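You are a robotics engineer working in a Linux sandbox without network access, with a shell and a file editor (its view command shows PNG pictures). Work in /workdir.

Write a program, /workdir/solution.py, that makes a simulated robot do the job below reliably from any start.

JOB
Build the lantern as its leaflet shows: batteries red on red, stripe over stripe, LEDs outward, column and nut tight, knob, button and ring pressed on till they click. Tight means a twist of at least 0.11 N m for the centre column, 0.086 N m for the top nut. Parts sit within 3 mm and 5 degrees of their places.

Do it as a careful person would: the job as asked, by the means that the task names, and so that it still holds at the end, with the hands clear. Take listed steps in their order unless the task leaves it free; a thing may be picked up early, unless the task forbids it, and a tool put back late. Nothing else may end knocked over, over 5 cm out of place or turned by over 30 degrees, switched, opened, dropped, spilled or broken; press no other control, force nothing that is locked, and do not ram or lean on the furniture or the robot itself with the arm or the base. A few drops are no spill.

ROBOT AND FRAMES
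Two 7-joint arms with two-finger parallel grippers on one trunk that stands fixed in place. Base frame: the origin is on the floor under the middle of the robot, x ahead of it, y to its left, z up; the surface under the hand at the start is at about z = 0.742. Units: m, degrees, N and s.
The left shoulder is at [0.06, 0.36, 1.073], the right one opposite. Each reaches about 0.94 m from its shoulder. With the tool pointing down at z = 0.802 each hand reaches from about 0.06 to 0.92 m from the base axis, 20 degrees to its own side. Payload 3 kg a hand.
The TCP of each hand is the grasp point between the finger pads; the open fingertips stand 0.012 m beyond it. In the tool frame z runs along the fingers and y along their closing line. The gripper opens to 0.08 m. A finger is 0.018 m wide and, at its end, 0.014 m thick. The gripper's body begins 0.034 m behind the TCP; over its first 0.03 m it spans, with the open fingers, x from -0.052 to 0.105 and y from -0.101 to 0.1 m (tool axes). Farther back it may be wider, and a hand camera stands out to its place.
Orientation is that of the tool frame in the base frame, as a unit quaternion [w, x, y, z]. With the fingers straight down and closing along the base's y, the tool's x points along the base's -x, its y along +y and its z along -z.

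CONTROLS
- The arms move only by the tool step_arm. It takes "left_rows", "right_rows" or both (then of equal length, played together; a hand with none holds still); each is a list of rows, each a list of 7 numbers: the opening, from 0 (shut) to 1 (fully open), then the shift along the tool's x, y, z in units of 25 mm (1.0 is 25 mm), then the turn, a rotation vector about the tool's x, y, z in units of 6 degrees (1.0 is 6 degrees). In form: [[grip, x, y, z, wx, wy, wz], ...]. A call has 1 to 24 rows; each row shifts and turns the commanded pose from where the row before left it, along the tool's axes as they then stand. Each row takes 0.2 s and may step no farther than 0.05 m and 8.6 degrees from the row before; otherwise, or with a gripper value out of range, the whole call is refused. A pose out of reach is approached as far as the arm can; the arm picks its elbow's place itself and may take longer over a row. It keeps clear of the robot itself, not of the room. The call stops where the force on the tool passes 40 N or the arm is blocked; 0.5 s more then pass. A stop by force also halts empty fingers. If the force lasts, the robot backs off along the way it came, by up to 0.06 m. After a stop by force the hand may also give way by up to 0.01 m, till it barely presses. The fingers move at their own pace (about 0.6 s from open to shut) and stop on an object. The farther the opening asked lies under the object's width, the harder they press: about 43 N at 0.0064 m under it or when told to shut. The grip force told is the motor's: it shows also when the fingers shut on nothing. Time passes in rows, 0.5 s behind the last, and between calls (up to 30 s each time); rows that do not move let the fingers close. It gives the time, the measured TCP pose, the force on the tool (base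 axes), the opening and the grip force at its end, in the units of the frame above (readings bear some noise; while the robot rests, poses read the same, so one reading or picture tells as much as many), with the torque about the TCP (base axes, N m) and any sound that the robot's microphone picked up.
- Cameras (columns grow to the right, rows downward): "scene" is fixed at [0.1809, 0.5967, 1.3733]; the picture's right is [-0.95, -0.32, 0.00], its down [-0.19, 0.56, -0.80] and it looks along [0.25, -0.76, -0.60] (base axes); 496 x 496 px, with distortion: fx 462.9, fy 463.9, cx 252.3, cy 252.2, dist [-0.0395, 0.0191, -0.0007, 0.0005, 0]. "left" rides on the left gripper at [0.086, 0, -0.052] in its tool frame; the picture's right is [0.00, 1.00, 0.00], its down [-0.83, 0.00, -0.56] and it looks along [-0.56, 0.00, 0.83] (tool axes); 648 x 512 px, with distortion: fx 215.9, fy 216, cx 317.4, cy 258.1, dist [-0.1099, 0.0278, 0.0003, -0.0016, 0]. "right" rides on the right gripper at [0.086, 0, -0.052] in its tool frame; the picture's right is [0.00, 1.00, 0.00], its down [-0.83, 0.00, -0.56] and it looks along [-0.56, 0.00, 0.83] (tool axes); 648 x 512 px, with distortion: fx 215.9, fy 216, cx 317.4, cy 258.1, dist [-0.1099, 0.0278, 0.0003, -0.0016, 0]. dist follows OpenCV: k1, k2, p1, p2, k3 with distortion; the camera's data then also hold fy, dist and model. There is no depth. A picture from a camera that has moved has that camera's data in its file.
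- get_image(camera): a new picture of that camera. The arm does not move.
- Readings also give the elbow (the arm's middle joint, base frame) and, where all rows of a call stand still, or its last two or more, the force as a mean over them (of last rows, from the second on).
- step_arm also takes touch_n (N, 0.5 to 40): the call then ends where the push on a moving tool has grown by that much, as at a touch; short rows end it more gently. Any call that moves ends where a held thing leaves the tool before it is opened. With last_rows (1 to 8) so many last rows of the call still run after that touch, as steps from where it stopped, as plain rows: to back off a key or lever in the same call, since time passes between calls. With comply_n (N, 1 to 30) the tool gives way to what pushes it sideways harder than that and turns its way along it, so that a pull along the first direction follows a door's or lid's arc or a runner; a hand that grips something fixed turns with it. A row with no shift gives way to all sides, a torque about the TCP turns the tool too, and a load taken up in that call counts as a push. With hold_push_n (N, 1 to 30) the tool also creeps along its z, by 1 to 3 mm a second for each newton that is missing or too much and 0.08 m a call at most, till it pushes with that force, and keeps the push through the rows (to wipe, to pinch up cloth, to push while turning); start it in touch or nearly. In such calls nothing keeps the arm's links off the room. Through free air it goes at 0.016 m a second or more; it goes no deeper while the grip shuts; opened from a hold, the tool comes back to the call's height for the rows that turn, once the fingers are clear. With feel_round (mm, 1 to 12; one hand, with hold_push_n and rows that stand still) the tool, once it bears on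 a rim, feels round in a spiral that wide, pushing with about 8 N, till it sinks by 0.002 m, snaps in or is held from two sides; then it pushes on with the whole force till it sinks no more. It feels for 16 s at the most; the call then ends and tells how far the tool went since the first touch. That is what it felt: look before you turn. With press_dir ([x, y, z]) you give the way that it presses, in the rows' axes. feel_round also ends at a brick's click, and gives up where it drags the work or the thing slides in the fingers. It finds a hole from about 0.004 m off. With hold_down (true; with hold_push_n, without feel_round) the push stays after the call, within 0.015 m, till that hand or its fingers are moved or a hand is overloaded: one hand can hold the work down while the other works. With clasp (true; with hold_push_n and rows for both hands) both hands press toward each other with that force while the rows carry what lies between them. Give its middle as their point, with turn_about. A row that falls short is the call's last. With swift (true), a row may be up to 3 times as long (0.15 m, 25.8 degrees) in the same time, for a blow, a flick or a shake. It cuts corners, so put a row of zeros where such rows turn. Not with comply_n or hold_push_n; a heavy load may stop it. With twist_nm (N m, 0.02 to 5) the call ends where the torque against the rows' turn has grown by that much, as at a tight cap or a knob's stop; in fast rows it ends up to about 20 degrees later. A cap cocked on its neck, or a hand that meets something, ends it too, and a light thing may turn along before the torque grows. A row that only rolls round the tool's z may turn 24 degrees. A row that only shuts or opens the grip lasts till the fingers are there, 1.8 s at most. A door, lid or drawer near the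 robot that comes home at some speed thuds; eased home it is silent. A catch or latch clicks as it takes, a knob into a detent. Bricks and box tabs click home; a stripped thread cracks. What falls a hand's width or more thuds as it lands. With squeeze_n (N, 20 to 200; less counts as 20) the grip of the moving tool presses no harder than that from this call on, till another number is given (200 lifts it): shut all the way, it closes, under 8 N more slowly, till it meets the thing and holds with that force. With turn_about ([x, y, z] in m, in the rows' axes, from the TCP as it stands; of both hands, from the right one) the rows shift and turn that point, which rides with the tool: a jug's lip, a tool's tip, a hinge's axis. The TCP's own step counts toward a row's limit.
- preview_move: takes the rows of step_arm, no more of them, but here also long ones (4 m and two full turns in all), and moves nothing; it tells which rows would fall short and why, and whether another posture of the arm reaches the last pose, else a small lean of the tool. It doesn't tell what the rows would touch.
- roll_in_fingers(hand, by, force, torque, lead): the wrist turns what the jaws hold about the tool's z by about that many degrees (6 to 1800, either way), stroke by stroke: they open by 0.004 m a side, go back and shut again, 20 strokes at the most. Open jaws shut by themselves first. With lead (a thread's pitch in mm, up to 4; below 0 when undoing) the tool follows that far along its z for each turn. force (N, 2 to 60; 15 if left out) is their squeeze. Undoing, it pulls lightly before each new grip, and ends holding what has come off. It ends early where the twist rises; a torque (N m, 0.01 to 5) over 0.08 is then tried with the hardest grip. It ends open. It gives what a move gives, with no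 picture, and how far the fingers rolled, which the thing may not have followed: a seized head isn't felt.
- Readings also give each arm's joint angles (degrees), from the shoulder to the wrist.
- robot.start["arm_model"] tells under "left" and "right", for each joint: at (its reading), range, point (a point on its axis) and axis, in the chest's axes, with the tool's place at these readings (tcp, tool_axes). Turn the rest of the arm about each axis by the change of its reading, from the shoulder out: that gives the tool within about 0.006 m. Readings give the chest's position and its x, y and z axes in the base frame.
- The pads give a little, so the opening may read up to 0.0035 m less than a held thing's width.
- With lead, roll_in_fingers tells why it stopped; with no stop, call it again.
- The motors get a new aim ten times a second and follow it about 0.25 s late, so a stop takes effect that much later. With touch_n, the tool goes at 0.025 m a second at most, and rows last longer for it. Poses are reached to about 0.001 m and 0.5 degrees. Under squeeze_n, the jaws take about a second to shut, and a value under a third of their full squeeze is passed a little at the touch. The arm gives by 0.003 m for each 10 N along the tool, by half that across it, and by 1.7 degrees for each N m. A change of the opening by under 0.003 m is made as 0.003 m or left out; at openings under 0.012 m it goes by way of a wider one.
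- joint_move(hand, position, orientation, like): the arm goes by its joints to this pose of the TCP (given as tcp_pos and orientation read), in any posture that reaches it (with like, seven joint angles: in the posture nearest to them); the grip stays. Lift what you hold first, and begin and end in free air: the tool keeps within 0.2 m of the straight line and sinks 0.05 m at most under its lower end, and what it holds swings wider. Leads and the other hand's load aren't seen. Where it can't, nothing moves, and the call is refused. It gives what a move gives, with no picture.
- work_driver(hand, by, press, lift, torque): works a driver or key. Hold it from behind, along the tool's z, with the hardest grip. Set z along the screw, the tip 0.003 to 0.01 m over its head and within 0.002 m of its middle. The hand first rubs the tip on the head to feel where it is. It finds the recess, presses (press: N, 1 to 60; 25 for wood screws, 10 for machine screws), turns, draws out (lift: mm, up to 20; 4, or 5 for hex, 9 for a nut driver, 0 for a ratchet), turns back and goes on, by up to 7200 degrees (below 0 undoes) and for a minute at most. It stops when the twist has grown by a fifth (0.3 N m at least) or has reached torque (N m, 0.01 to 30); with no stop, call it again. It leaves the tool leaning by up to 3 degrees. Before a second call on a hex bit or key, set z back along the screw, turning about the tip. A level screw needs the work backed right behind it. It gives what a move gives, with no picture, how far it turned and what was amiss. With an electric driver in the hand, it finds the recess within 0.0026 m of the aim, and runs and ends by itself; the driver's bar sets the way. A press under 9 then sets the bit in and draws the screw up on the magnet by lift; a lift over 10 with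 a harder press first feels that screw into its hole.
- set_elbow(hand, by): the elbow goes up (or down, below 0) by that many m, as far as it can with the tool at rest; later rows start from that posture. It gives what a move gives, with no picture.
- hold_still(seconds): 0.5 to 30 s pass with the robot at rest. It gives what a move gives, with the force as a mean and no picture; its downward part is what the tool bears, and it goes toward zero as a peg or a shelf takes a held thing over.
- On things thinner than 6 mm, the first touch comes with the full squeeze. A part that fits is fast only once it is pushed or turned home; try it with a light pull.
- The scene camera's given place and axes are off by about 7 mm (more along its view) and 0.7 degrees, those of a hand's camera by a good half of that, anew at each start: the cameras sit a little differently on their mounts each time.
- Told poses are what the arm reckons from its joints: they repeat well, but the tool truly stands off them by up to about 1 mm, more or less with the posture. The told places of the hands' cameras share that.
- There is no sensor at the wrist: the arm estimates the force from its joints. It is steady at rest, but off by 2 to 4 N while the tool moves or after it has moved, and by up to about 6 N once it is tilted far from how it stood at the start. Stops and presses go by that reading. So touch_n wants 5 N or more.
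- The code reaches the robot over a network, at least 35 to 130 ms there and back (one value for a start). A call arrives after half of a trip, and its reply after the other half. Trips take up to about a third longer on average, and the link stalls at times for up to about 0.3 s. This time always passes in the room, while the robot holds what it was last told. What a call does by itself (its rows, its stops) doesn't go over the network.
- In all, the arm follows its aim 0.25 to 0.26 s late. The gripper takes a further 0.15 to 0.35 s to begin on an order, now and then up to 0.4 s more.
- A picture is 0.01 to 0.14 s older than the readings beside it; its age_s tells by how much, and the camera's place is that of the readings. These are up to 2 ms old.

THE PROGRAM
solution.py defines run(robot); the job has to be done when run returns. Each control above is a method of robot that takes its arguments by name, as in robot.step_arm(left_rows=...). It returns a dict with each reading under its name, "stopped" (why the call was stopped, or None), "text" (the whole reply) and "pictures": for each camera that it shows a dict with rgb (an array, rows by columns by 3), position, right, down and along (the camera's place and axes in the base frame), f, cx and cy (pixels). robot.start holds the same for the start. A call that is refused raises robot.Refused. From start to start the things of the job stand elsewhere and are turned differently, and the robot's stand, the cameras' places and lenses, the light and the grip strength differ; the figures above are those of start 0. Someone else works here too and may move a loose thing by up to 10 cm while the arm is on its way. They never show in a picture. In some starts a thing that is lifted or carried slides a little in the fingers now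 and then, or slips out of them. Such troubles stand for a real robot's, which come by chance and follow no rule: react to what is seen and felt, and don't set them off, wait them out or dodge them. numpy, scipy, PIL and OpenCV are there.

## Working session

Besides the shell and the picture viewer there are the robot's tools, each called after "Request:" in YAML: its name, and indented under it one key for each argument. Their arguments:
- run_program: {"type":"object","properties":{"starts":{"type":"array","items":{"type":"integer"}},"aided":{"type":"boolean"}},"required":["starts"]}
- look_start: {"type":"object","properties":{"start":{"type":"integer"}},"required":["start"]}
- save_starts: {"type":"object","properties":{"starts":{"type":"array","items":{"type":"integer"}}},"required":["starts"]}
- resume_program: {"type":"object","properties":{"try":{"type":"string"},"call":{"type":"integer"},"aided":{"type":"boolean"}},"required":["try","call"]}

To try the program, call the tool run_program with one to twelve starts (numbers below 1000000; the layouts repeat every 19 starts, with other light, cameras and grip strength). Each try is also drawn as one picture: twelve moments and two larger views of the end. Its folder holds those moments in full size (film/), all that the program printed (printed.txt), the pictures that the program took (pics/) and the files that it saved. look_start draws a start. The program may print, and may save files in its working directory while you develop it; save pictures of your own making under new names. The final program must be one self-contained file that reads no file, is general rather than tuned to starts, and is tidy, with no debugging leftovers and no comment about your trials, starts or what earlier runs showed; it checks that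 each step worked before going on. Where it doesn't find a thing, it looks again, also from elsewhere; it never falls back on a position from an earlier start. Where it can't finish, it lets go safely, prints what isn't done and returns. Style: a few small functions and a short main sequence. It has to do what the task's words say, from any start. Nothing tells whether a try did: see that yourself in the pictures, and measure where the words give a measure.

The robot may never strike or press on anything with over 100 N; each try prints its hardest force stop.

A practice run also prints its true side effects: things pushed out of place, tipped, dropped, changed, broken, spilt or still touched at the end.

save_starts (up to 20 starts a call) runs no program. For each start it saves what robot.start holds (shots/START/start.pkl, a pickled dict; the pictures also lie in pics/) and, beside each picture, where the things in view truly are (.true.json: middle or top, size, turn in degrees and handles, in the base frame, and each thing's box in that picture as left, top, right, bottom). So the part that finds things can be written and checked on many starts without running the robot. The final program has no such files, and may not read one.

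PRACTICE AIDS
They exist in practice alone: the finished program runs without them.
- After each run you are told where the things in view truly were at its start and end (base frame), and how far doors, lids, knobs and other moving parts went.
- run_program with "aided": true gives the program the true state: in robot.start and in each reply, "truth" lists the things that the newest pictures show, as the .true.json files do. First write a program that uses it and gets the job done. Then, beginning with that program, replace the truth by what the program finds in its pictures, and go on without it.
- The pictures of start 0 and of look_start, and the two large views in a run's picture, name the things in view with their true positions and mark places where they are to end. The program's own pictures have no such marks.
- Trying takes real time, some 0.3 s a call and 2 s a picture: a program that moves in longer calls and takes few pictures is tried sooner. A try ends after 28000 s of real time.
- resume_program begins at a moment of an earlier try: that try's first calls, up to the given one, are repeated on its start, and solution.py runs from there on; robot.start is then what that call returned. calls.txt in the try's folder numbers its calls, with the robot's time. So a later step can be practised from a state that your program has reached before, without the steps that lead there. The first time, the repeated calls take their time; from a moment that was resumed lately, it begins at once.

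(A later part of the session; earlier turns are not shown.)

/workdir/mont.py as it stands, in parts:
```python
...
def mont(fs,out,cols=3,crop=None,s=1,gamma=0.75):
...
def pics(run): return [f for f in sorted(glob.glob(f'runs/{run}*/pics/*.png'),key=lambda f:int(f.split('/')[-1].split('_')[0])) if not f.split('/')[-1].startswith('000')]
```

```bash
cd /workdir && cat src/e_find.py src/f_skills.py
```

```text
# ---------------------------------------------------------------- finding things

CELL = 0.002
GRID = np.stack(np.meshgrid(np.arange(0.16, 1.14, CELL), np.arange(-0.70, 0.56, CELL), [TABLE], indexing="ij"), -1)[:, :, 0]


def sharpness(view, points):
    """How well a view shows the points: best from near and from straight above."""
    offset = view.camera[:3, 3] - points
    return (offset[..., 2] / norm(offset)) ** 3 / norm(offset) ** 2


def edge_field(views, colour, height, covers):
    """The direction of the colour's rise all over the table at a height, as the views agree on it."""
    points = GRID + [0, 0, height]
    total, weights = 0, 1e-3
    for view in views:
        seen = apply(inv(view.camera), points)
        uv = view.pixels(seen)
        weight = cv2.erode(view.sample(uv, view.open_pixels(covers)), np.ones((5, 5))) * (seen[..., 2] > 0.02)
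        weight = weight * sharpness(view, points)
        rise = np.stack(np.gradient(cv2.GaussianBlur(view.sample(uv) @ colour, (0, 0), 0.9)), -1)
        total = total + rise * (weight / np.sqrt((rise ** 2).sum(-1) + 3.0 ** 2))[..., None]
        weights = weights + weight
    return (total / weights[..., None]).astype(np.float32)


def outline_match(field, corners):
    """For each cell, how much of a flat outline around it lies on edges that rise inward."""
    a, b = corners[:, :2] / CELL, np.roll(corners[:, :2], -1, 0) / CELL
    half = int(np.abs(a).max()) + 2
    kernel = np.zeros((2 * half + 1, 2 * half + 1, 2), np.float32)
    for p, q in zip(a, b):
        count = int(norm(q - p) * 2) + 1
        cells = np.round(np.linspace(p, q, count + 1)[:-1]).astype(int) + half
        np.add.at(kernel, (cells[:, 0], cells[:, 1]), np.array([p[1] - q[1], q[0] - p[0]]) / count)
    return sum(cv2.filter2D(field[..., k], -1, kernel[..., k], borderType=cv2.BORDER_CONSTANT) for k in (0, 1)) / norm(b - a).sum()


def edge_support(views, masks, pieces, pose, reach):
    """The mean strength of the edges along the pieces' outlines, each piece counting alike."""
    steps = [find_edges(view, [piece], inv(view.camera) @ pose, reach, mask)[3]
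             for view, mask in zip(views, masks) for piece in pieces]
    return np.mean([np.clip(s, 0, 15).sum() / max(len(s), 1) for s in steps])


def best_views(views, pose, covers, count=2):
    def worth(view):
        shown = view.sample(view.project(apply(pose, cylinder(25, 10)))[None], view.open_pixels(covers)).mean()
        return shown * sharpness(view, pose[:3, 3])
    return sorted(views, key=worth)[-count:]


def search(kind, views, allowed, covers, tries=3):
    """The likeliest pose of a thing of this kind within the allowed cells, and how well it matches there."""
    corners, colour = kind.key
    pivot = frame((*corners[:, :2].mean(0), 0))
    field = edge_field(views, colour, corners[0, 2], covers)
    matches = np.array([outline_match(field, apply(frame(yaw=yaw) @ inv(pivot), corners)) for yaw in kind.yaws])
    match, results = matches.max(0) * allowed, []
    for _ in range(tries):
        cell = np.unravel_index(np.argmax(match), match.shape)
        pose = frame(GRID[cell], kind.yaws[np.argmax(matches[:, cell[0], cell[1]])]) @ inv(pivot)
        near = best_views(views, pose, covers)
        masks = [view.open_pixels(covers) for view in near]
        for reach in (4, 1.5):
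            pose = max((pose @ pivot @ frame(yaw=360 * k / kind.faces) @ inv(pivot) for k in range(kind.faces)),
                       key=lambda p: edge_support(near, masks, kind.looks, p, reach))
            pose, share = fit_standing(near, kind.looks, pose, covers, reaches=(reach + 2, 3, 2))
        results.append((np.sqrt(max(match[cell], 0)) * share, pose))
        match[norm(GRID - GRID[cell]) < 0.015] = 0
    score, pose = max(results, key=lambda result: result[0])
    search.results=results
    return pose, score


def kind_of(name):
    return KINDS[name.rstrip(" 1234")]


def solids_of(name, pose):
    solids = [Solid(pose, *body) for body in kind_of(name).body]
    return solids + [Solid(pose @ SHEET, 304, 424, -150, 3)] * (name == "leaflet")


def covers_of(name, pose):
    if name in ("mat", "globe"):
        return []
    bodies = [(*body, 0, 0, 0)[:7] for body in kind_of(name).body]
    covers = [block(sx, sy, z0, z1, x, y, corner) for sx, sy, z0, z1, corner, x, y in bodies]
    if name == "leaflet":
        covers = [np.vstack(covers + [kind_of(name).looks[0][0]])]
    return [apply(pose, corners) for corners in covers]


class Scene(dict):
    """The poses of the things, by name."""

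    def solids(self, *without):
        return [solid for name, pose in self.items() if name not in without for solid in solids_of(name, pose)]

    def covers(self, *without):
        return [cover for name, pose in self.items() if name not in without for cover in covers_of(name, pose)]

    def free_cells(self, *without, gap=0.004):
        """Cells of the table that the known things leave free."""
        points = GRID.reshape(-1, 3) + [0, 0, 0.003]
        free = Solid(self["mat"], 666, 930, -10, 10, y=-50).distance(points) < 0
        for solid in self.solids(*without):
            near = free & (norm(points - solid.pose[:3, 3]) < norm(solid.half) + gap)
            free[near] = solid.distance(points[near]) > gap
        return free.reshape(GRID.shape[:2])

    def find(self, name, views, allowed=None):
        """Looks for a thing all over the table and notes its pose; False if it does not show."""
        allowed = self.free_cells(name) if allowed is None else allowed
        pose, score = search(kind_of(name), views, allowed, self.covers(name))
        log("find", name, round(score, 2), sorted(round(r[0], 2) for r in search.results if norm(r[1][:3, 3] - pose[:3, 3]) > 0.02)[-1:], vec(pose)[[0, 1, 5]])
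        if score > kind_of(name).least:
            self[name] = pose
        return score > kind_of(name).least

    def map_table(self, views_by_hand):
        """Finds everything in the hands' first pictures, and with them how each camera sits."""
        views = sum(views_by_hand, [])
        self.find("mat", views, True)
        self.find("leaflet", views, norm(GRID - self["mat"][:3, 3]) < 0.22)
        large = [name for name in ("deck", "hood", "base") if self.find(name, views)]
        for own in views_by_hand:
            mount = calibrate(own, [(KINDS[name].looks, self[name]) for name in large])
            for view in own:
                view.mount = mount
        for name in ("leaflet", *large):
            self[name] = fit_standing(best_views(views, self[name], []), KINDS[name].looks, self[name])[0]
        for name in ("rod rack", "board rack"):
            self.find(name, views)
        for k in range(4):
            self[f"board {k + 1}"] = self["board rack"] @ frame((0, BOARD_SLOTS[k] * MM, 0.006))
            self[f"rod {k + 1}"] = self["rod rack"] @ frame((0, ROD_HOLES[k] * MM, 0.006))
        self["column"] = self["rod rack"] @ frame((0, COLUMN_HOLE * MM, 0.006))
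        for name in ("battery 1", "battery 2", "retainer", "ring", "nut", "button", "knob", "globe"):
            self.find(name, views)
# ---------------------------------------------------------------- handling things

class Trouble(Exception):
    """A step did not work."""


SURVEY = {"left": [(0.72, 0.16, -20), (0.52, -0.05, -80), (0.50, 0.22, 0)],
          "right": [(0.50, -0.37, 0), (0.72, -0.37, 20), (0.55, -0.10, 80)]}


def body_points(name):
    bodies = [(*body, 0, 0, 0)[:7] for body in kind_of(name).body]
    return np.vstack([block(sx, sy, z, None, x, y, corner) for sx, sy, z0, z1, corner, x, y in bodies
                      for z in np.linspace(z0, z1, int((z1 - z0) / 12) + 2)])


class Bench:
    """The two arms and what is known of the table."""

    def __init__(self, robot):
        self.robot = robot
        self.arms = [Arm(robot, "left"), Arm(robot, "right")]
        self.scene = Scene()
        self.built = {}
        self.held = {}

    def survey(self):
        views = []
        for arm in self.arms[::-1]:
            arm.move(raised(arm.pose, max(0, 1.05 - arm.pose[2, 3])), arm.home)
        for arm in self.arms:
            views.append([])
            for x, y, yaw in SURVEY[arm.side]:
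                arm.move(pointing((x, y, 1.045), yaw, -15))
                views[-1].append(arm.look())
            arm.move(arm.home)
            mount = mount_by_fingers(views[-1][0])
            for view in views[-1]:
                view.mount = mount
        self.scene.map_table(views)
        for arm, own in zip(self.arms, views):
            arm.mount = own[0].mount

    def shape(self, arm, opening=None):
        """Points on the hand and on what it holds, in the tool's frame."""
        load = [apply(hold, body_points(name)) for name, (owner, hold) in self.held.items() if owner is arm]
        return np.vstack([hand_points(round(arm.opening if opening is None else opening, 3))] + load)

    def travel(self, arm, goal, gap=0.015):
        """Takes the tool to the goal over the lowest clear way, with the other arm out of it."""
        for other in self.arms:
            if other is not arm and norm(other.pose[:3, 3] - other.home[:3, 3]) > 0.01 and goal is not arm.home:
                self.travel(other, other.home)
        points, solids = self.shape(arm), self.scene.solids(*self.held)
        for rise in np.arange(0, 0.3, 0.02):
            height = min(max(arm.pose[2, 3], goal[2, 3]), min(arm.pose[2, 3], goal[2, 3]) + 0.1) + rise
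            ends = [raised(end, max(0, height - end[2, 3])) for end in (arm.pose, goal)]
            least = min([gap] + [clearance(raised(end, 0.3), points, solids) - 0.002 for end in ends])
            for inward in (0, 0.08):
                vias = [moved(end, (0, inward, 0)) for end in ends if inward and end[1, 3] < -0.38]
                stops = [ends[0]] + ([moved(end, (0, inward * (end[1, 3] < -0.38), 0)) for end in ends] if vias else []) + [ends[1]]
                way = [pose for a, b in zip(stops, stops[1:])
                       for pose in between(a, b, 0.015, 6, arm.chain.wound(b) - arm.chain.wound(a))]
                if all(clearance(pose, points, solids) >= least for pose in [ends[0]] + way):
                    if not arm.move(*stops, goal):
                        raise Trouble("the arm was stopped on its way")
                    return
        raise Trouble("no clear way")

    def comfort(self, arm, tool, opening, solids):
        """1 or more where the hand has room and the arm is at ease, below 0 where it cannot go."""
        room = min(clearance(raised(tool, up), hand_points(round(opening, 3)), solids) for up in (0, 0.03))
        if room < 0:
            return -1 + room
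        postures = [arm.chain.solve(raised(tool, up)) for up in (0, 0.08)]
        ease = min(map(arm.chain.ease, postures))
        if ease > 0:
            room = min(room, arm.chain.clearance(postures[0], solids) / 2)
        natural = 1 - abs(arm.chain.wound(tool) - arm.chain.bearing(tool)) / 180
        return min(room / 0.008, ease / 20, 1) + 0.1 * min(room / 0.03, 1) + 0.1 * min(ease / 45, 1) + 0.1 * natural

    def plan(self, name, grips, opening, target, turns, spin=(0,), without=(), arms=None):
        """The arm, the grip and the turn at the target that suit best."""
        here, there = self.scene.solids(name), self.scene.solids(name, *without)
        options = []
        for arm in arms or self.arms:
            for grip in grips:
                pick = max(((self.comfort(arm, self.scene[name] @ frame(yaw=a) @ grip, opening, here), a) for a in spin))
                place = max(((self.comfort(arm, target @ frame(yaw=a) @ grip, opening, there), a) for a in turns))
                score = min(pick[0], place[0]) + 0.1 * max(pick[0], place[0]) - 0.002 * (180 - tilt_of(grip))
                options.append((score, arm, grip, pick[1], place[1]))
        best = max(options, key=lambda option: option[0])
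        log("plan", name, best[1].side, round(best[0], 2), vec(best[2]), best[3:])
        return best[1:]

    def set_lantern(self, pose):
        for name, place in self.built.items():
            self.scene[name] = pose @ place
```

```bash
cd /workdir && cat mk.py harness.py explib.py logrobot.py dev.py
```

```text
"""mk.py exp.py [run label]: builds solution.py, from a saved state if given"""
import sys,glob,pickle
src=''.join(open(f).read()+'\n' for f in sorted(glob.glob('/workdir/src/[a-y]_*.py')))
src+=open('/workdir/logrobot.py').read()+open('/workdir/harness.py').read()
if len(sys.argv)>2:
    d=glob.glob(f'/workdir/runs/{sys.argv[2]}*')[0]
    f=open(d+'/notes.pkl','rb'); found=None
    while True:
        try: name,n,data=pickle.load(f)
        except EOFError: break
        if name=='state' and data['label']==sys.argv[3]: found=data
    src+='STATE = %r\n'%pickle.dumps(found).hex()
    print('resume',d.split('/')[-1],'call',found['n'])
src+=open("/workdir/explib.py").read()+open(sys.argv[1]).read()
compile(src,'solution.py','exec')
open('/workdir/solution.py','w').write(src)
STATE = None
def save_state(B, label):
    B.robot.note('state', dict(label=label, scene=dict(B.scene), built=B.built, held={k:(a.side,h) for k,(a,h) in B.held.items()},
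        arms=[dict(mount=a.mount, opening=a.opening) for a in B.arms], extra=getattr(B,'extra',{}),
        start={k:B.robot.start[k] for k in ('arm_model','chest position')}, n=B.robot.n))
    B.robot.note('mounts', {a.side:a.mount for a in B.arms})
    print('== state', label, 'call', B.robot.n)
def begin(robot):
    robot = Logged(robot)
    if STATE is None:
        B = Bench(robot); B.extra = {}; B.survey(); save_state(B, 'survey'); return B
    S = _pickle.loads(bytes.fromhex(STATE))
    robot.start = {**S['start'], **robot.start}; robot.n = S['n']
    if 'left_tcp_pos' not in robot.start: robot.start.update(robot.hold_still(seconds=0.5))
    B = Bench(robot); B.scene.update(S['scene']); B.built = S['built']; B.extra = S['extra']
    for a, d in zip(B.arms, S['arms']): a.mount, a.opening = d['mount'], d['opening']
    B.held = {k: ([a for a in B.arms if a.side == s][0], h) for k, (s, h) in S['held'].items()}
    B.robot.note('mounts', {a.side:a.mount for a in B.arms})
    return B
def tell(B, *names):
    rep = B.robot.get_image(camera='scene')
    for t in rep.get('truth', []):
        if any(n in t['name'] for n in names): print('   truth', t['name'], t['centre'], 'yaw', t['yaw'], 'tilt', t['tilt'], 'z', [round((z-TABLE)*1000) for z in t['foot_top_z']])
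def refit(B, name, views, covers=None, **kw):
    pose, share = fit_standing(views, kind_of(name).looks, B.scene[name], B.scene.covers(name) if covers is None else covers, **kw)
    log('refit', name, vec(inv(B.scene[name]) @ pose), round(share, 2))
    return pose
def off(arm, goal): return (arm.pose - goal)[:3, 3] * 1000
def take(B, name, arm, grip, opening, hover=0.05, squeeze=200, lift=0.06, fitit=True):
    arm.opening = opening
    B.travel(arm, raised(B.scene[name] @ grip, hover))
    v = arm.look()
    rack = 'board rack' if 'board' in name else 'rod rack' if name.startswith(('rod', 'column')) else None
    if rack:
        pose = refit(B, rack, [v], []); B.scene[name] = pose @ inv(B.scene[rack]) @ B.scene[name]
    elif fitit: B.scene[name] = refit(B, name, [v])
    goal = B.scene[name] @ grip
    arm.move(raised(goal, 0.03))
    hit = arm.probe(raised(goal, 0.003), 8, 0.0025)
    arm.settle(goal)
    say(arm, 'down', hit, 'off', off(arm, goal))
    arm.grip(0, squeeze_n=squeeze); say(arm, 'grip')
    B.held[name] = (arm, inv(arm.pose) @ B.scene[name])
    arm.move(raised(arm.pose, lift), step=0.01); say(arm, 'lifted')
    arm.look()
def lantern_look(B, arm, ref):
    v = arm.look()
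    covers = [c for n, (a, h) in B.held.items() for c in covers_of(n, a.pose @ h)]
    covers += B.scene.covers(*B.held, 'base', 'deck', *([] if ref == 'base' else ['battery 1', 'battery 2']))
    looks = KINDS[ref].looks
    pose, share = fit_standing([v], looks, B.scene[ref], covers)
    log('lantern', ref, vec(inv(B.scene[ref]) @ pose), round(share, 2))
    B.set_lantern(pose @ inv(B.built[ref]))
def release(B, name, arm, place, opening, up=0.05):
    arm.grip(opening); say(arm, 'opened')
    B.held.pop(name); B.built[name] = place; B.set_lantern(B.scene['base'])
    arm.move(raised(arm.pose, up), step=0.01)
ALL = tuple(range(0, 360, 15))
def yaws(B, *names):
    rep = B.robot.get_image(camera='scene')
    print('   truth', [(t['name'][-6:], t['centre'][:2], t['yaw'], t['tilt'], round((t['foot_top_z'][0]-TABLE)*1000)) for t in rep.get('truth', []) if any(n in t['name'] for n in names)])
def roll(B, arm, **kw):
    t = arm.reply['t']; arm.read(B.robot.roll_in_fingers(hand=arm.side, **kw))
    print('roll', kw, 'dt %.0f' % (arm.reply['t'] - t), 'head %.0f' % heading(arm.pose), 'q7', arm.joints[6], (arm.pose[:3, 3] - [0, 0, TABLE]) * 1000, 'Tz', arm.reply[arm.side + '_torque'][2], extras(arm.reply))
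def turn(B, arm, by, per=2.0, **kw):
    h = heading(arm.pose); n = int(abs(by) / per)
    ok = arm.follow([arm.pose @ frame(yaw=by * (k + 1) / n) for k in range(n)], **kw)
    say(arm, 'turn', kw, 'by %.1f' % wrap(h - heading(arm.pose)), ok)
def underside(B, arm):
    other = [a for a in B.arms if a is not arm][0]; s = arm.chain.sign
    arm.move(raised(arm.pose, 1.1 - arm.pose[2, 3]), pointing((0.5, -0.09 * s, 1.12), 70 * s, 50))
    other.move(pointing((0.5, 0.2 * s, 1.1), -70 * s, 60), pointing((0.51, 0.04 * s, 1.07), -70 * s, 65)); other.look()
    other.move(pointing((0.5, 0.2 * s, 1.1), -70 * s, 60), other.home); arm.move(pointing((0.5, -0.09 * s, 1.12), 40 * s))

import pickle as _pickle
class Logged:
    def __init__(self, robot):
        self._r = robot; self.start = robot.start; self.Refused = robot.Refused; self.n = 0
        self._f = open('log.pkl', 'wb')
        _pickle.dump(('start', {}, {k: v for k, v in robot.start.items() if k != 'pictures'}), self._f)
    def note(self, name, data):
        with open('notes.pkl','ab') as f: _pickle.dump((name, self.n, data), f)
    def __getattr__(self, name):
        def call(**kw):
            rep = getattr(self._r, name)(**kw)
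            self.n += 1
            _pickle.dump((name, kw, {k: v for k, v in rep.items() if k != 'pictures'}), self._f); self._f.flush()
            return rep
        return call
np.set_printoptions(precision=2,suppress=True,linewidth=200)
def vec(T): return np.r_[T[:3,3]*1000,Rotation.from_matrix(T[:3,:3]).as_rotvec(degrees=True)]
def extras(rep):
    return [l for l in rep['text'].split('\n') if not l.startswith(('t:','left_','right_','chest','left joints','right joints','stops so far','truth'))]
def say(A,*a):
    print('#%d'%getattr(A.robot,'n',0),*a, 'pos',np.round((A.pose[:3,3]-[0,0,TABLE])*1000,1),'F',A.force,'T',A.reply[A.side+'_torque'],'w',A.width,A.reply[A.side+'_grasp_force'],[e[:170] for e in extras(A.reply) if 'changed by as much' not in e] or '')
def truth(robot,name):
    return [frame((*t['centre'][:2],t['foot_top_z'][0]),t['yaw']) for t in robot.start['truth'] if t['name']==name]
def viewpose(target,yaw,lean,dist):
    T=pointing((0,0,0),yaw,lean); C=T@CAMERA
    return moved(T,np.array(target)-C[:3,2]*dist-C[:3,3])
def log(*a): print(*a)
import glob, json, pickle, sys
from PIL import Image
for _f in sorted(glob.glob('/workdir/src/[a-y]_*.py')):
    exec(compile(open(_f).read(), _f, 'exec'))
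from mont import mont, pics
from cam import load
np.set_printoptions(precision=2,suppress=True,linewidth=170)
def draw(view, pieces, to_cam, half=110, s=4, centre=None):
    allp=np.vstack([p for p,_ in pieces])
    uv=view.pixels(apply(to_cam,allp)); c=(uv.min(0)+uv.max(0))/2 if centre is None else np.array(centre)
    M=np.array([[s,0,s*(half-c[0])],[0,s,s*(half-c[1])]],float)
    im=cv2.warpAffine(np.ascontiguousarray(view.image[...,:3]),M,(int(2*half*s),int(2*half*s)),flags=cv2.INTER_CUBIC)
    im=np.clip((np.clip(im,0,255)/230.)**0.7*255,0,255).astype('uint8')
    for corners,col in pieces:
        p,uv,n=outline(view,corners,to_cam)
        for a in uv@M[:,:2].T+M[:,2]:
            if np.all(abs(a)<5000): cv2.circle(im,tuple(int(round(v)) for v in a),1 if s>2.5 else 0,(255,0,255),-1)
    return im
def readlog(run):
    f=open(glob.glob(f'/workdir/runs/{run}*/log.pkl')[0],'rb'); L=[]
    while True:
        try: L.append(pickle.load(f))
        except EOFError: return L
def pose_of(rep,side):
    w,x,y,z=rep[side+'_orientation']; T=frame(rep[side+'_tcp_pos']); T[:3,:3]=Rotation.from_quat([x,y,z,w]).as_matrix(); return T
def views_of(run):
    L=readlog(run); out=[]; I=[i for i,l in enumerate(L) if l[0]=='get_image']
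    M={}
    for f,n in zip(pics(run)[-len(I):],I):
        _,side=f.split('/')[-1][:-4].split('_')
        if side=='scene': continue
        k=n-1
        while side+'_tcp_pos' not in L[k][2]: k-=1
        v=View(load(f),pose_of(L[k][2],side),L[k][2][side+'_gripper_width'],CAMERA); v.side=side; v.n=n; v.file=f
        out.append(v)
    for name,n,d in notes(run):
        if name=='mounts':
            for v in out: v.mount=d[v.side]
    return L,out
def vec(T): return np.r_[T[:3,3]*1000,Rotation.from_matrix(T[:3,:3]).as_rotvec(degrees=True)]
def notes(run):
    out=[]
    for g in glob.glob(f'/workdir/runs/{run}*/notes.pkl')[:1]:
        f=open(g,'rb')
        while True:
            try: out.append(pickle.load(f))
            except EOFError: break
    return out
def log(*a): print(*a)
```

```bash
cd /workdir && cat e10.py && ls tmp runs && tail -60 runs/021_start17/printed.txt | cut -c1-260 && ls runs/021_start17/pics | tail -20
```

```text
def feel(B, arm, goal, **kw):
    t = arm.reply['t']; arm.follow([arm.pose] * 2, **kw); say(arm, 'feel %.0fs' % (arm.reply['t'] - t), off(arm, goal)); print('     ', extras(arm.reply))
def elbow(B, arm):
    q, t, p = arm.joints, arm.reply['t'], arm.pose
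    arm.read(B.robot.set_elbow(hand=arm.side, by=0.2)); print('elbow', q, '->', arm.joints, 'dt %.1f' % (arm.reply['t'] - t), off(arm, p), extras(arm.reply))
def run(robot):
    B = begin(robot)
    B.built['retainer'] = frame((0, 0, 0.114)); B.set_lantern(B.scene['base'])
    for k, (dx, dy) in enumerate(((0.0015, 0), (0.003, 0), (-0.002, 0.002), (0, -0.0035))):
        name = f'rod {k+1}'; place = frame(yaw=90 * k) @ frame((0.031, 0.031, 0.046), 45)
        arm, grip, a, b = B.plan(name, [pointing((0, 0, 0.085))], 0.014, B.scene['base'] @ place, ALL, ALL, without=('deck',))
        B.scene[name] = B.scene[name] @ frame(yaw=a); place = place @ frame(yaw=b)
        B.scene[name][:2, 3] = (0.665, -0.21 - 0.042 * k)
        g = B.scene[name] @ grip @ frame((dx, 0, 0)); arm.opening = 0.022
        B.travel(arm, raised(g, 0.03)); elbow(B, arm); arm.settle(g); arm.grip(0); say(arm, 'grip')
        B.held[name] = (arm, inv(grip)); arm.settle(raised(g, 0.05)); say(arm, 'up'); arm.look()
        print([t['centre'] for t in B.robot.get_image(camera='scene')['truth'] if 'rod' in t['name'] and t['centre'][2] > 0.84])
        goal = lambda: B.scene['base'] @ place @ inv(B.held[name][1])
        B.travel(arm, raised(goal(), 0.05)); elbow(B, arm)
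        lantern_look(B, arm, 'deck')
        g = goal() @ frame((0, dy, 0))
        arm.move(raised(g, 0.03)); arm.settle(raised(g, 0.02))
        hit = arm.probe(raised(g, -0.004), 6, 0.001); say(arm, 'in', hit, off(arm, goal()))
        if off(arm, goal())[2] > 3: feel(B, arm, goal(), hold_push_n=8, feel_round=5)
        arm.follow([arm.pose] * 2, hold_push_n=1)
        release(B, name, arm, place, 0.016)
    tell(B, 'rod'); save_state(B, 'rods')
    for name, z, h, op, mouth in (('hood', 0.131, 0.03, 0.05, 0.05), ('nut', 0.166, 0.017, 0.04, 0.022)):
        place = frame((0, 0, z))
        arm, grip, a, b = B.plan(name, [pointing((0, 0, h))], op, B.scene['base'] @ place, ALL, ALL)
        B.scene[name] = B.scene[name] @ frame(yaw=a); place = place @ frame(yaw=b)
        take(B, name, arm, grip, op + 0.005, lift=0.05)
        goal = lambda: B.scene['base'] @ place @ inv(B.held[name][1])
        B.travel(arm, raised(goal(), 0.07) @ frame((-0.07, 0, 0))); elbow(B, arm)
        lantern_look(B, arm, 'deck'); arm.move(raised(goal(), 0.07)); arm.look()
        g = goal() @ frame((0.003, 0, 0))
        arm.settle(raised(g, mouth)); save_state(B, name + ' over')
        hit = arm.probe(raised(g, -0.008), 6, 0.001); say(arm, 'in', hit, off(arm, goal()))
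        if off(arm, goal())[2] > 3: feel(B, arm, goal(), hold_push_n=8, feel_round=5)
        arm.follow([arm.pose] * 2, hold_push_n=1)
        arm.look(); tell(B, name, 'base'); save_state(B, name + ' in')
        if name == 'hood': release(B, name, arm, place, 0.05, 0.05)
    for k in range(12):
        roll(B, arm, by=1800, force=15, torque=0.05, lead=1.25)
        if 'stopped:' in arm.reply['text']: break
    arm.look(); yaws(B, 'nut', 'base', 'column'); save_state(B, 'nut seated')
    arm.grip(0)
    for tq in (0.1, 0.15, 0.2):
        arm.follow([arm.pose] * 4, hold_push_n=12)
        turn(B, arm, 46, hold_push_n=12, twist_nm=tq); yaws(B, 'nut', 'base', 'column')
    release(B, name, arm, frame((0, 0, 0.159)), 0.045, 0.05); arm.look(); save_state(B, 'nut')
runs:
002_start1
003_start0
004_start0
005_start0
006_start0
007_start0
008_start13
008_start7
009_start19
009_start20
010_start21
010_start22
010_start23
010_start24
010_start25
010_start26
010_start27
010_start28
010_start30
010_start35
011_start17
012_start17
013_start17
014_start17
015_start17
016_start17
017_start17
018_start17
019_start17
020_start17
021_start17

tmp:
008_start13.png
008_start7.png
a.png
b.png
ba004.pkl
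det_009_start19.pkl
det_009_start20.pkl
det_010_start21.pkl
det_010_start22.pkl
det_010_start23.pkl
det_010_start24.pkl
det_010_start25.pkl
det_010_start26.pkl
det_010_start27.pkl
det_010_start28.pkl
det_010_start30.pkl
det_010_start35.pkl
moves.pkl
v008.pkl
plan rod 4 right 0.99 [  0.   0.  85.   0. 180.   0.] (0, 0)
elbow [  3.5  26.3  -1.3 115.3   1.1  38.1   1.5] -> [  3.5  26.2  -1.3 115.3   1.1  38.1   1.5] dt 1.0 [-0.1  0.   0.1] ['right hand out of reach, approached as far as the arm can: row 1']
#419 grip pos [ 664.3 -335.6   91.5] F [-1.8 -1.2  1.6] T [-0.06, -0.13, 0.04] w 0.0053 16.8 
#423 up pos [ 665.6 -336.5  141.1] F [-2.4 -4.9 -0.5] T [0.49, -0.34, 0.0] w 0.0053 16.9 
[[0.666, -0.337, 0.843]]
elbow [ 19.8  14.    7.2 124.1  -2.3  41.9  42.2] -> [ 19.8  14.    7.2 124.1  -2.3  41.9  42.2] dt 0.9 [-0.1  0.   0. ] ['right hand out of reach, approached as far as the arm can: row 1']
lantern deck [ 0.12 -0.08  0.    0.    0.    0.18] 0.91
#431 in True [ 0.03 -3.41 16.4 ] pos [ 561.4 -107.7  147.4] F [-0.1 -2.5  1.3] T [0.21, 0.05, -0.08] w 0.0053 17.4 
#432 feel 10s [-1.57  1.39  0.1 ] pos [ 559.8 -102.9  131.1] F [-1.8 -1.1  1.1] T [-0.06, -0.2, 0.01] w 0.0053 17.5 ['the right tool went since the first touch: [-0.0019, 0.0042, -0.0161]', 'stopped in row 2 (right hand): it sank and bears again, or is held fr
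      ['the right tool went since the first touch: [-0.0019, 0.0042, -0.0161]', 'stopped in row 2 (right hand): it sank and bears again, or is held from two sides; the commanded pose is now the measured one']
#434 opened pos [ 559.8 -102.9  131. ] F [-1.7 -1.   0.7] T [-0.06, -0.21, 0.02] w 0.0163 0.1 
   truth guard rod [0.529, -0.052, 0.834] yaw -89.0 tilt 0 z [46, 137]
   truth guard rod [0.476, -0.084, 0.834] yaw 1.0 tilt 0 z [46, 137]
   truth guard rod [0.509, -0.137, 0.834] yaw 105.0 tilt 0 z [46, 137]
   truth guard rod [0.562, -0.105, 0.834] yaw -116.0 tilt 0 z [46, 137]
== state rods call 436
plan hood right 0.2 [  0.   0.  30.   0. 180.   0.] (0, 0)
refit hood [0.48 1.06 0.   0.   0.   2.64] 0.59
#444 down False off [-0.21  0.14 -0.3 ] pos [ 404.1 -411.7   29.7] F [-1.5 -1.1  0.6] T [-0.05, -0.1, 0.03] w 0.0555 0.1 
#445 grip pos [ 404.  -411.8   29.6] F [-1.6 -1.4  0.6] T [0.01, -0.11, 0.01] w 0.0344 27.8 
#446 lifted pos [ 403.9 -412.6   79.5] F [-0.9 -2.6 -0.5] T [0.34, -0.15, 0.01] w 0.0344 27.8 
elbow [ 23.7  15.3   7.  113.7  -2.4  51.3   0.6] -> [ 23.7  15.3   7.  113.7  -2.4  51.3   0.6] dt 0.9 [-0.1  0.  -0.2] ['right hand out of reach, approached as far as the arm can: row 1']
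lantern deck [0.54 0.03 0.   0.   0.   0.11] 0.99
== state hood over call 456
#457 in True [-0.91 -0.78 32.8 ] pos [518.  -94.6 193.4] F [ 1.2 -2.1  3.1] T [0.24, -0.22, -0.04] w 0.0344 28.3 
#458 feel 5s [-0.01 -0.38 -0.4 ] pos [518.9 -94.2 160.2] F [ 0.  -2.2  0.6] T [0.07, -0.03, -0.05] w 0.0344 28.5 ['the right tool went since the first touch: [0.0009, 0.0006, -0.033]', 'stopped in row 2 (right hand): it sank and bears again, or is held from tw
      ['the right tool went since the first touch: [0.0009, 0.0006, -0.033]', 'stopped in row 2 (right hand): it sank and bears again, or is held from two sides; the commanded pose is now the measured one']
   truth lantern base [0.519, -0.095, 0.752] yaw 31.0 tilt 0 z [0, 20]
   truth lantern hood [0.518, -0.095, 0.887] yaw 135.0 tilt 0 z [131, 159]
== state hood in call 461
#462 opened pos [518.9 -94.2 160.2] F [ 0.1 -2.1  0.1] T [0.05, 0.0, -0.04] w 0.0503 0.1 
plan nut right 0.6 [  0.   0.  17.   0. 180.   0.] (30, 0)
refit nut [-0.8  -0.25  0.    0.    0.   -0.53] 0.61
#470 down False off [ 0.14 -0.17  0.2 ] pos [ 675.3 -100.8   17.2] F [-1.3 -0.7  2.2] T [-0.06, -0.02, -0.04] w 0.0452 0.0 
#471 grip pos [ 675.4 -100.8   17.3] F [-1.1 -1.3  1.7] T [-0.03, -0.04, 0.02] w 0.0291 27.5 
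#472 lifted pos [ 674.8 -100.9   66.7] F [ 0.4 -2.1  1.2] T [0.24, 0.04, -0.07] w 0.0291 27.9 
elbow [ 22.5  13.7   8.2 112.3  -2.2  54.1   0.4] -> [ 22.5  13.7   8.2 112.4  -2.2  54.1   0.4] dt 0.9 [0.  0.  0.1] ['right hand out of reach, approached as far as the arm can: row 1']
lantern deck [ 0.  0.  0.  0.  0. -0.] 0.0
== state nut over call 480
#481 in True [-1.54 -1.53 14.8 ] pos [517.9 -95.4 198.1] F [ 1.  -2.7  0.6] T [0.19, 0.04, -0.04] w 0.0291 28.1 
#482 feel 18s [ 3.36 -2.33  2.1 ] pos [522.8 -96.2 185.4] F [-5.8 -0.6 10.3] T [0.1, 0.04, -0.04] w 0.0289 27.9 ['the right tool went since the first touch: [0.0047, -0.0011, 0.0014]']
      ['the right tool went since the first touch: [0.0047, -0.0011, 0.0014]']
   truth lantern base [0.519, -0.098, 0.754] yaw 56.0 tilt 2 z [0, 24]
   truth top nut [0.524, -0.097, 0.916] yaw -57.0 tilt 2 z [168, 181]
== state nut in call 485
roll {'by': 1800, 'force': 15, 'torque': 0.05, 'lead': 1.25} dt 67 head -68 q7 98.2 [523.9 -96.9 182.9] Tz -0.05 ['fingers rolled: 640.0', 'strokes: 9']
roll {'by': 1800, 'force': 15, 'torque': 0.05, 'lead': 1.25} dt 61 head 52 q7 -19.2 [524.1 -97.7 182.1] Tz -0.02 ['fingers rolled: 300.0', 'strokes: 8']
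roll {'by': 1800, 'force': 15, 'torque': 0.05, 'lead': 1.25} dt 60 head -69 q7 99.9 [524.5 -97.4 179.2] Tz 0.0 ['fingers rolled: 661.0', 'strokes: 6']
roll {'by': 1800, 'force': 15, 'torque': 0.05, 'lead': 1.25} dt 66 head 52 q7 -18.5 [524.3 -97.3 176.6] Tz 0.06 ['fingers rolled: 600.0', 'strokes: 6']
roll {'by': 1800, 'force': 15, 'torque': 0.05, 'lead': 1.25} dt 14 head 24 q7 9.8 [524.3 -97.1 176.5] Tz -0.05 ['fingers rolled: 12.0', 'strokes: 2', 'stopped: the twist at the wrist rose to the torque asked for']
   truth [('n base', [0.525, -0.097], -37.0, 0, 0), ('column', [0.525, -0.097], -155.0, 0, 7), ('op nut', [0.525, -0.097], -122.0, 0, 159)]
== state nut seated call 492
#495 turn {'hold_push_n': 12, 'twist_nm': 0.1} by 32.7 False pos [524.8 -96.9 176.6] F [-2.3 -3.8  2.3] T [0.38, -0.09, -0.05] w 0.0289 28.0 ['stopped in row 17 (right hand): the torque grew by the amount asked; the commanded pose is now the measured one']
   truth [('n base', [0.525, -0.097], -38.0, 0, 0), ('column', [0.525, -0.097], -149.0, 0, 7), ('op nut', [0.525, -0.097], -131.0, 0, 159)]
#498 turn {'hold_push_n': 12, 'twist_nm': 0.15} by 2.1 False pos [524.9 -96.8 176.6] F [-2.7 -3.9  0.9] T [0.43, -0.22, 0.13] w 0.0289 27.8 ['stopped in row 3 (right hand): the torque grew by the amount asked; the commanded pose is now the measured one']
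   truth [('n base', [0.525, -0.097], -38.0, 0, 0), ('column', [0.525, -0.097], -149.0, 0, 7), ('op nut', [0.525, -0.097], -133.0, 0, 159)]
#501 turn {'hold_push_n': 12, 'twist_nm': 0.2} by 13.6 False pos [525.  -96.7 176.5] F [-1.9 -2.2  3.1] T [0.13, -0.17, -0.1] w 0.0289 28.2 ['stopped in row 8 (right hand): the torque grew by the amount asked; the commanded pose is now the measured one']
   truth [('n base', [0.525, -0.097], -38.0, 0, 0), ('column', [0.525, -0.097], -150.0, 0, 7), ('op nut', [0.525, -0.097], -147.0, 0, 159)]
#503 opened pos [524.9 -96.6 176.5] F [-1.7 -2.2  2.6] T [0.14, -0.17, 0.03] w 0.0448 0.1 
== state nut call 505
532_right.json
532_right.png
534_right.json
534_right.png
541_right.json
541_right.png
542_scene.json
542_scene.png
552_right.json
552_right.png
553_scene.json
553_scene.png
557_scene.json
557_scene.png
560_scene.json
560_scene.png
563_scene.json
563_scene.png
566_right.json
566_right.png
```

View /workdir/start0/pics/000_scene.png

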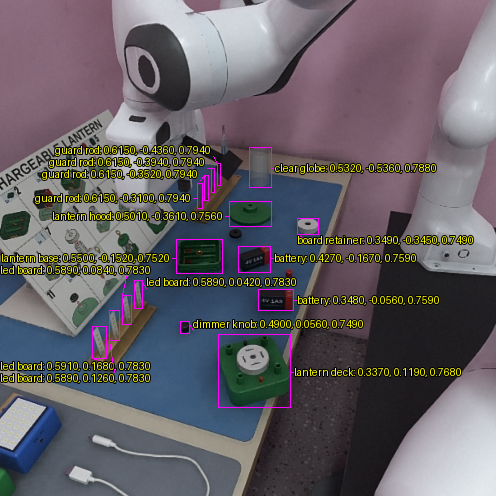

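```bash
cd /workdir && cat layouts.py rect.py mont.py trace.py detect_test.py && python3 layouts.py && ls -la tmp/*.png && ls runs/008_start7/pics | head -50
```

```text
from dev import *
ims=[]
for s in range(19):
    things={}
    for f in glob.glob(f'shots/{s}/pics/*.true.json'):
        for t in json.load(open(f))['things']:
            things[(t['name'],tuple(t['centre']))]=t
    im=np.full((300,400,3),255,'uint8')
    def P(x,y): return (int(180-y*330),int(330-x*330))
    for sy in (0.36,-0.36):
        cv2.circle(im,P(0.06,sy),int(0.80*330),(200,200,255),1)
    for (n,c),t in things.items():
        col={'lantern base':(255,0,0),'lantern deck':(0,160,0),'lantern hood':(0,200,200),'clear globe':(0,0,255)}.get(n,(0,0,0))
        pts=apply(frame(c,t['yaw']),block(t['size'][0]*1000,t['size'][1]*1000,0))
        cv2.polylines(im,[np.array([P(*p[:2]) for p in pts])],True,col,1)
    b=[t for t in things.values() if t['name']=='lantern base']
    cv2.putText(im,f"{s} {b[0]['centre'][:2] if b else ''}",(5,15),0,0.45,(0,0,0),1)
    cv2.rectangle(im,(0,0),(399,299),(128,128,128),1)
    ims.append(im)
ims.append(ims[0]*0)
Image.fromarray(np.vstack([np.hstack(ims[i:i+4]) for i in range(0,20,4)])).save('tmp/a.png')
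from dev import *
def loadviews(f):
    out=[]
    for run in pickle.load(open(f,'rb')):
        out.append([])
        for d in run:
            v=View.__new__(View); v.__dict__.update(d); out[-1].append(v)
    return out
def rect(v,origin,eu,ev,ur,vr,s):
    u,w=np.meshgrid(np.arange(*ur,1/s),np.arange(vr[1],vr[0],-1/s))
    P=np.array(origin)+(u[...,None]*np.array(eu)+w[...,None]*np.array(ev))*MM
    im=v.sample(v.project(P))
    im=np.clip((np.clip(im,0,255)/230)**0.7*255,0,255).astype('uint8')
    for k in range(int(np.ceil(ur[0]/10))*10,ur[1],10):
        c=int((k-ur[0])*s); cv2.line(im,(c,0),(c,8),(255,0,0))
        if k%(20 if s>=2.5 else 50)==0: cv2.putText(im,str(k),(c-8,20),0,0.35,(255,0,0))
    for k in range(int(np.ceil(vr[0]/10))*10,vr[1],10):
        c=int((vr[1]-k)*s); cv2.line(im,(0,c),(8,c),(255,0,0)); cv2.putText(im,str(k),(9,c+4),0,0.35,(255,0,0))
    return im
import sys,glob,numpy as np,cv2
from PIL import Image
def mont(fs,out,cols=3,crop=None,s=1,gamma=0.75):
    ims=[]
    for f in fs:
        a=np.array(Image.open(f).convert('RGB')) if isinstance(f,str) else f
        if crop: a=a[crop[1]:crop[3],crop[0]:crop[2]]
        a=np.clip((a/220.)**gamma*255,0,255).astype('uint8')
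        if s!=1: a=cv2.resize(a,None,fx=s,fy=s,interpolation=cv2.INTER_CUBIC)
        a=np.ascontiguousarray(a)
        if isinstance(f,str): cv2.putText(a,f.split('/')[-1][:-4],(3,14),0,0.5,(255,255,0),1)
        ims.append(a)
    h=max(a.shape[0] for a in ims); w=max(a.shape[1] for a in ims)
    rows=(len(ims)+cols-1)//cols
    W=np.zeros((rows*h,cols*w,3),'uint8')
    for i,a in enumerate(ims): W[i//cols*h:i//cols*h+a.shape[0],i%cols*w:i%cols*w+a.shape[1]]=a
    Image.fromarray(W).save(out)
def pics(run): return [f for f in sorted(glob.glob(f'runs/{run}*/pics/*.png'),key=lambda f:int(f.split('/')[-1].split('_')[0])) if not f.split('/')[-1].startswith('000')]
from dev import *
L=readlog(sys.argv[1]); a,b=int(sys.argv[2]),int(sys.argv[3])
n0=min([n for _,n,_ in notes(sys.argv[1])]+[0]) if 'arm_model' in L[0][2] and L[0][2].get('t',0)==0 else [n for _,n,_ in notes(sys.argv[1])][0]
aim={s:pose_of(L[0][2],s) for s in ('left','right')}; last=dict(aim); t=L[0][2]['t']
for i,(name,kw,rep) in enumerate(L[1:],n0+1):
    if name=='get_image': continue
    s='left' if 'left_rows' in kw or kw.get('hand')=='left' else 'right'
    old=aim[s]
    for r in kw.get(s+'_rows',[]): aim[s]=aim[s]@twist([*np.array(r[1:4])*0.025,*np.radians(np.array(r[4:])*6)])
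    P=pose_of(rep,s)
    if a<=i<=b: print(i,name[:4],s[0],len(kw.get(s+'_rows',[])),{k:v for k,v in kw.items() if 'rows' not in k},'dt %.1f'%(rep['t']-t),'cmd',(aim[s]-old)[:3,3]*1000,'got',(P-last[s])[:3,3]*1000,'err',(P-aim[s])[:3,3]*1000,'F',rep[s+'_force'],'STOP' if rep['stopped'] else '')
    if rep['stopped'] or name!='step_arm': aim[s]=P
    last[s]=P; t=rep['t']
from dev import *
import dev
RUNS=sorted(d.split('/')[-1] for g in (sys.argv[1:] or ['009_','010_']) for d in glob.glob(f'runs/{g}*'))
NAMES={'base':'lantern base','deck':'lantern deck','hood':'lantern hood','battery':'battery','retainer':'board retainer','globe':'clear globe','knob':'dimmer knob','rod':'guard rod','board':'led board'}
def one(r):
    L,V=views_of(r); V=V[:6]; t0=time.time(); tr=L[0][2]['truth']; sc={}
    dev.log=lambda *a:sc.__setitem__(a[1],'%.2f/%.2f'%(a[2],(a[3]+[0])[0]))
    for W in (V[:3],V[3:]):
        m=mount_by_fingers(W[0])
        for v in W: v.mount=m
    S=Scene(); S.map_table([V[:3],V[3:]])
    line=r[9:]+' %.0fs'%(time.time()-t0)
    for n in list(sc)+['rod 2','board 2']:
        k=n.rstrip(' 1234'); line+='|%s %s'%(k[:3],sc.get(n,''))
        if n not in S: line+=' MISSING'; continue
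        p=S[n]
        if k in NAMES:
            t=min([t for t in tr if t['name']==NAMES[k]],key=lambda t:norm(p[:2,3]-t['centre'][:2]))
            line+=' e%.0f'%(norm(p[:2,3]-t['centre'][:2])*1000)
            if k in ('base','deck','battery') and abs(wrap(yaw_of(p)-t['yaw']))>1.5: line+=' y%.0f'%wrap(yaw_of(p)-t['yaw'])
    print(line,flush=True)
    pickle.dump((dict(S),[v.mount for v in V]),open(f'tmp/det_{r}.pkl','wb'))
from multiprocessing import Pool
cv2.setNumThreads(1)
with Pool(2) as P: P.map(one,RUNS,1)
-rw-r--r-- 1 agent agent 1688930 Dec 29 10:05 tmp/008_start13.png
-rw-r--r-- 1 agent agent 1897082 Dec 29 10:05 tmp/008_start7.png
-rw-r--r-- 1 agent agent   52005 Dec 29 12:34 tmp/a.png
-rw-r--r-- 1 agent agent 2179727 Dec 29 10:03 tmp/b.png
000_left.json
000_left.png
000_right.json
000_right.png
000_scene.json
000_scene.png
005_left.json
005_left.png
009_left.json
009_left.png
012_left.json
012_left.png
016_left.json
016_left.png
019_left.json
019_left.png
023_left.json
023_left.png
026_left.json
026_left.png
029_left.json
029_left.png
033_left.json
033_left.png
036_left.json
036_left.png
040_left.json
040_left.png
043_left.json
043_left.png
047_left.json
047_left.png
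050_left.json
050_left.png
054_left.json
054_left.png
059_left.json
059_left.png
066_right.json
066_right.png
069_right.json
069_right.png
072_right.json
072_right.png
076_right.json
076_right.png
079_right.json
079_right.png
083_right.json
083_right.png
```

View /workdir/tmp/a.png

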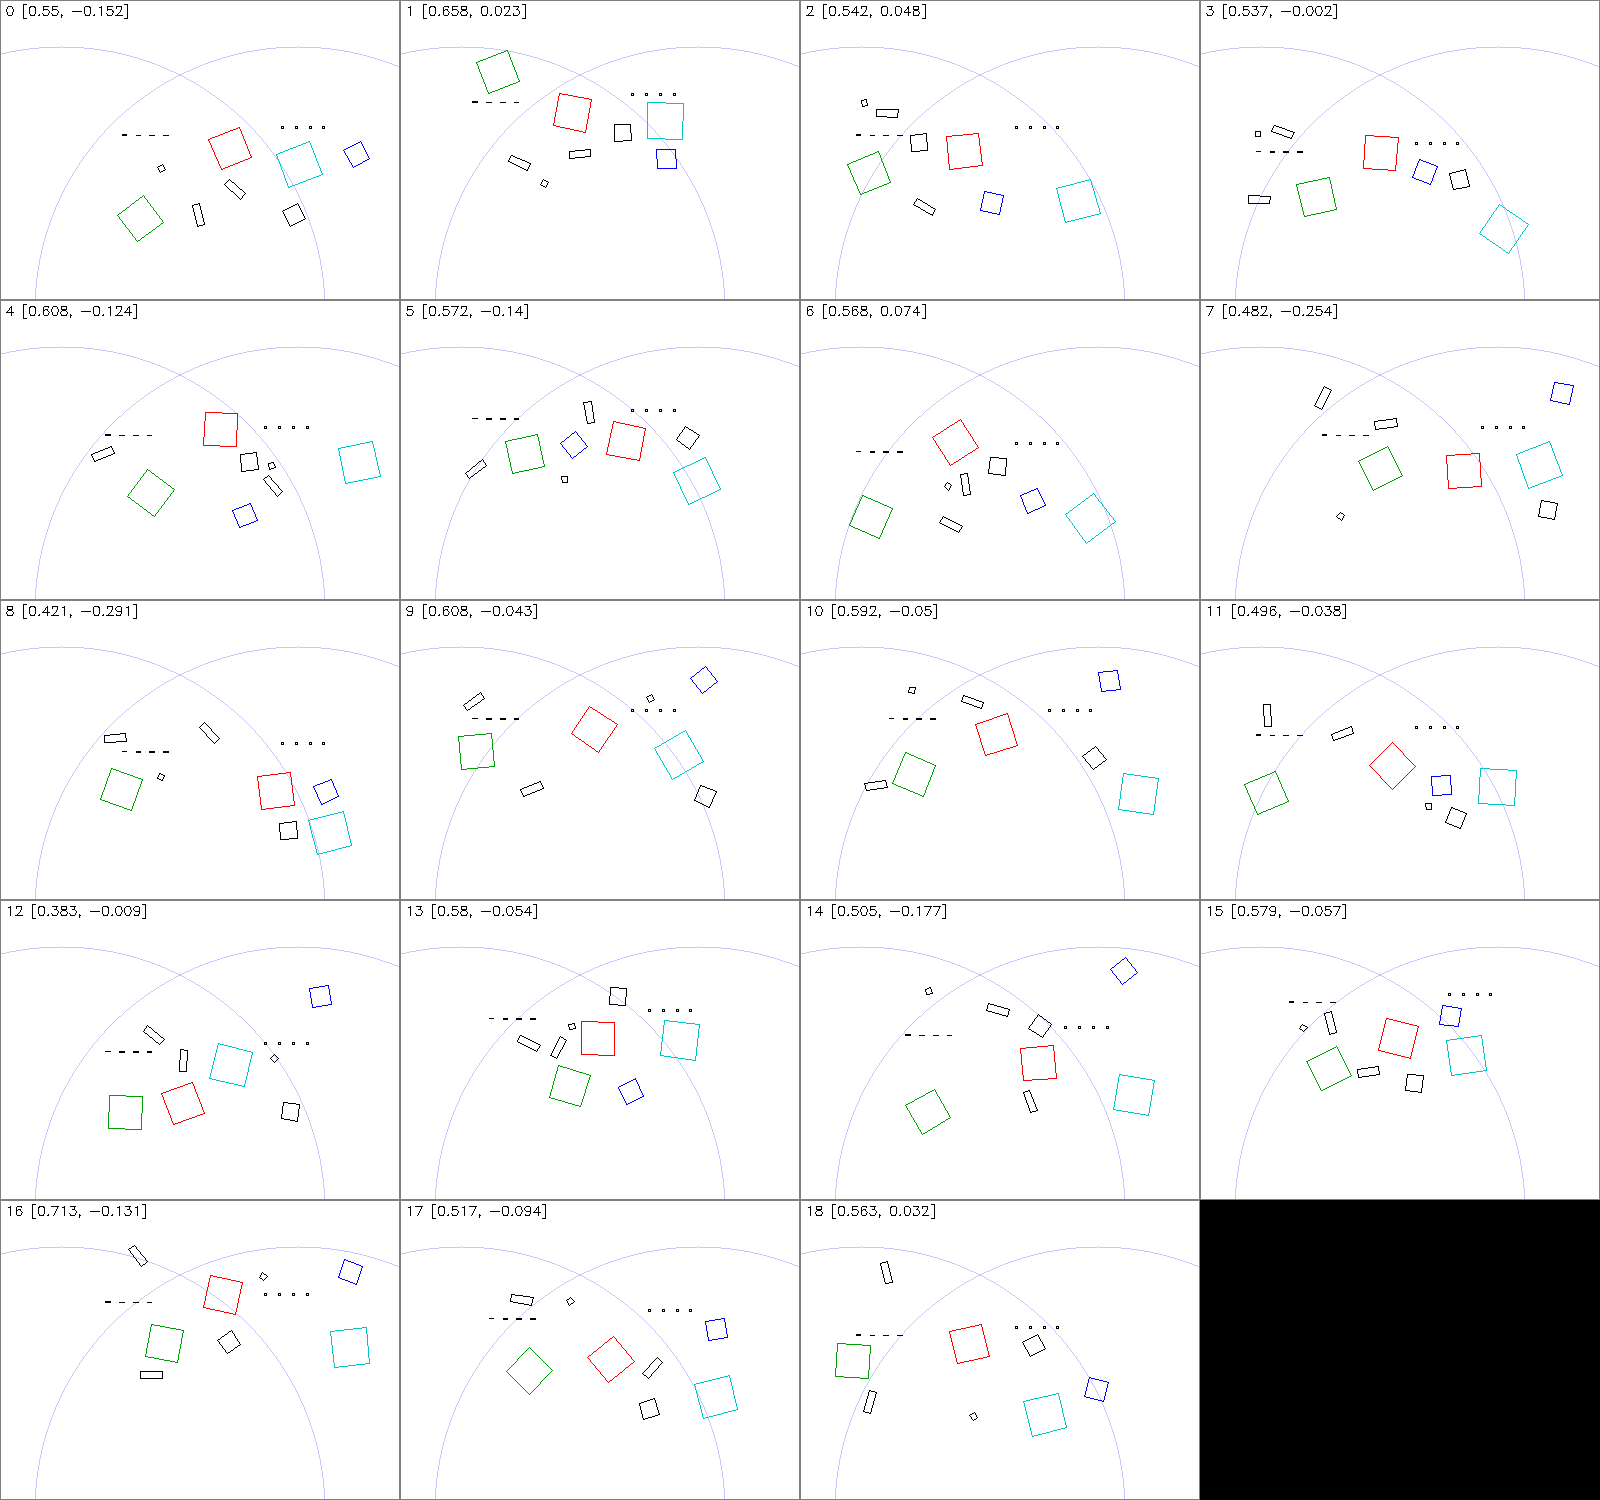

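```bash
cd /workdir && python3 -c "
from mont import *
fs=pics('021')
fs=[f for f in fs if 'scene' not in f]
print([f.split('/')[-1] for f in fs][-20:])
mont(fs[-9:],'tmp/b.png',3)
"
```

```text
['412_right.png', '416_right.png', '435_right.png', '439_right.png', '459_right.png', '464_right.png', '480_right.png', '484_right.png', '494_right.png', '503_right.png', '506_right.png', '508_right.png', '516_right.png', '521_right.png', '529_right.png', '532_right.png', '534_right.png', '541_right.png', '552_right.png', '566_right.png']
```

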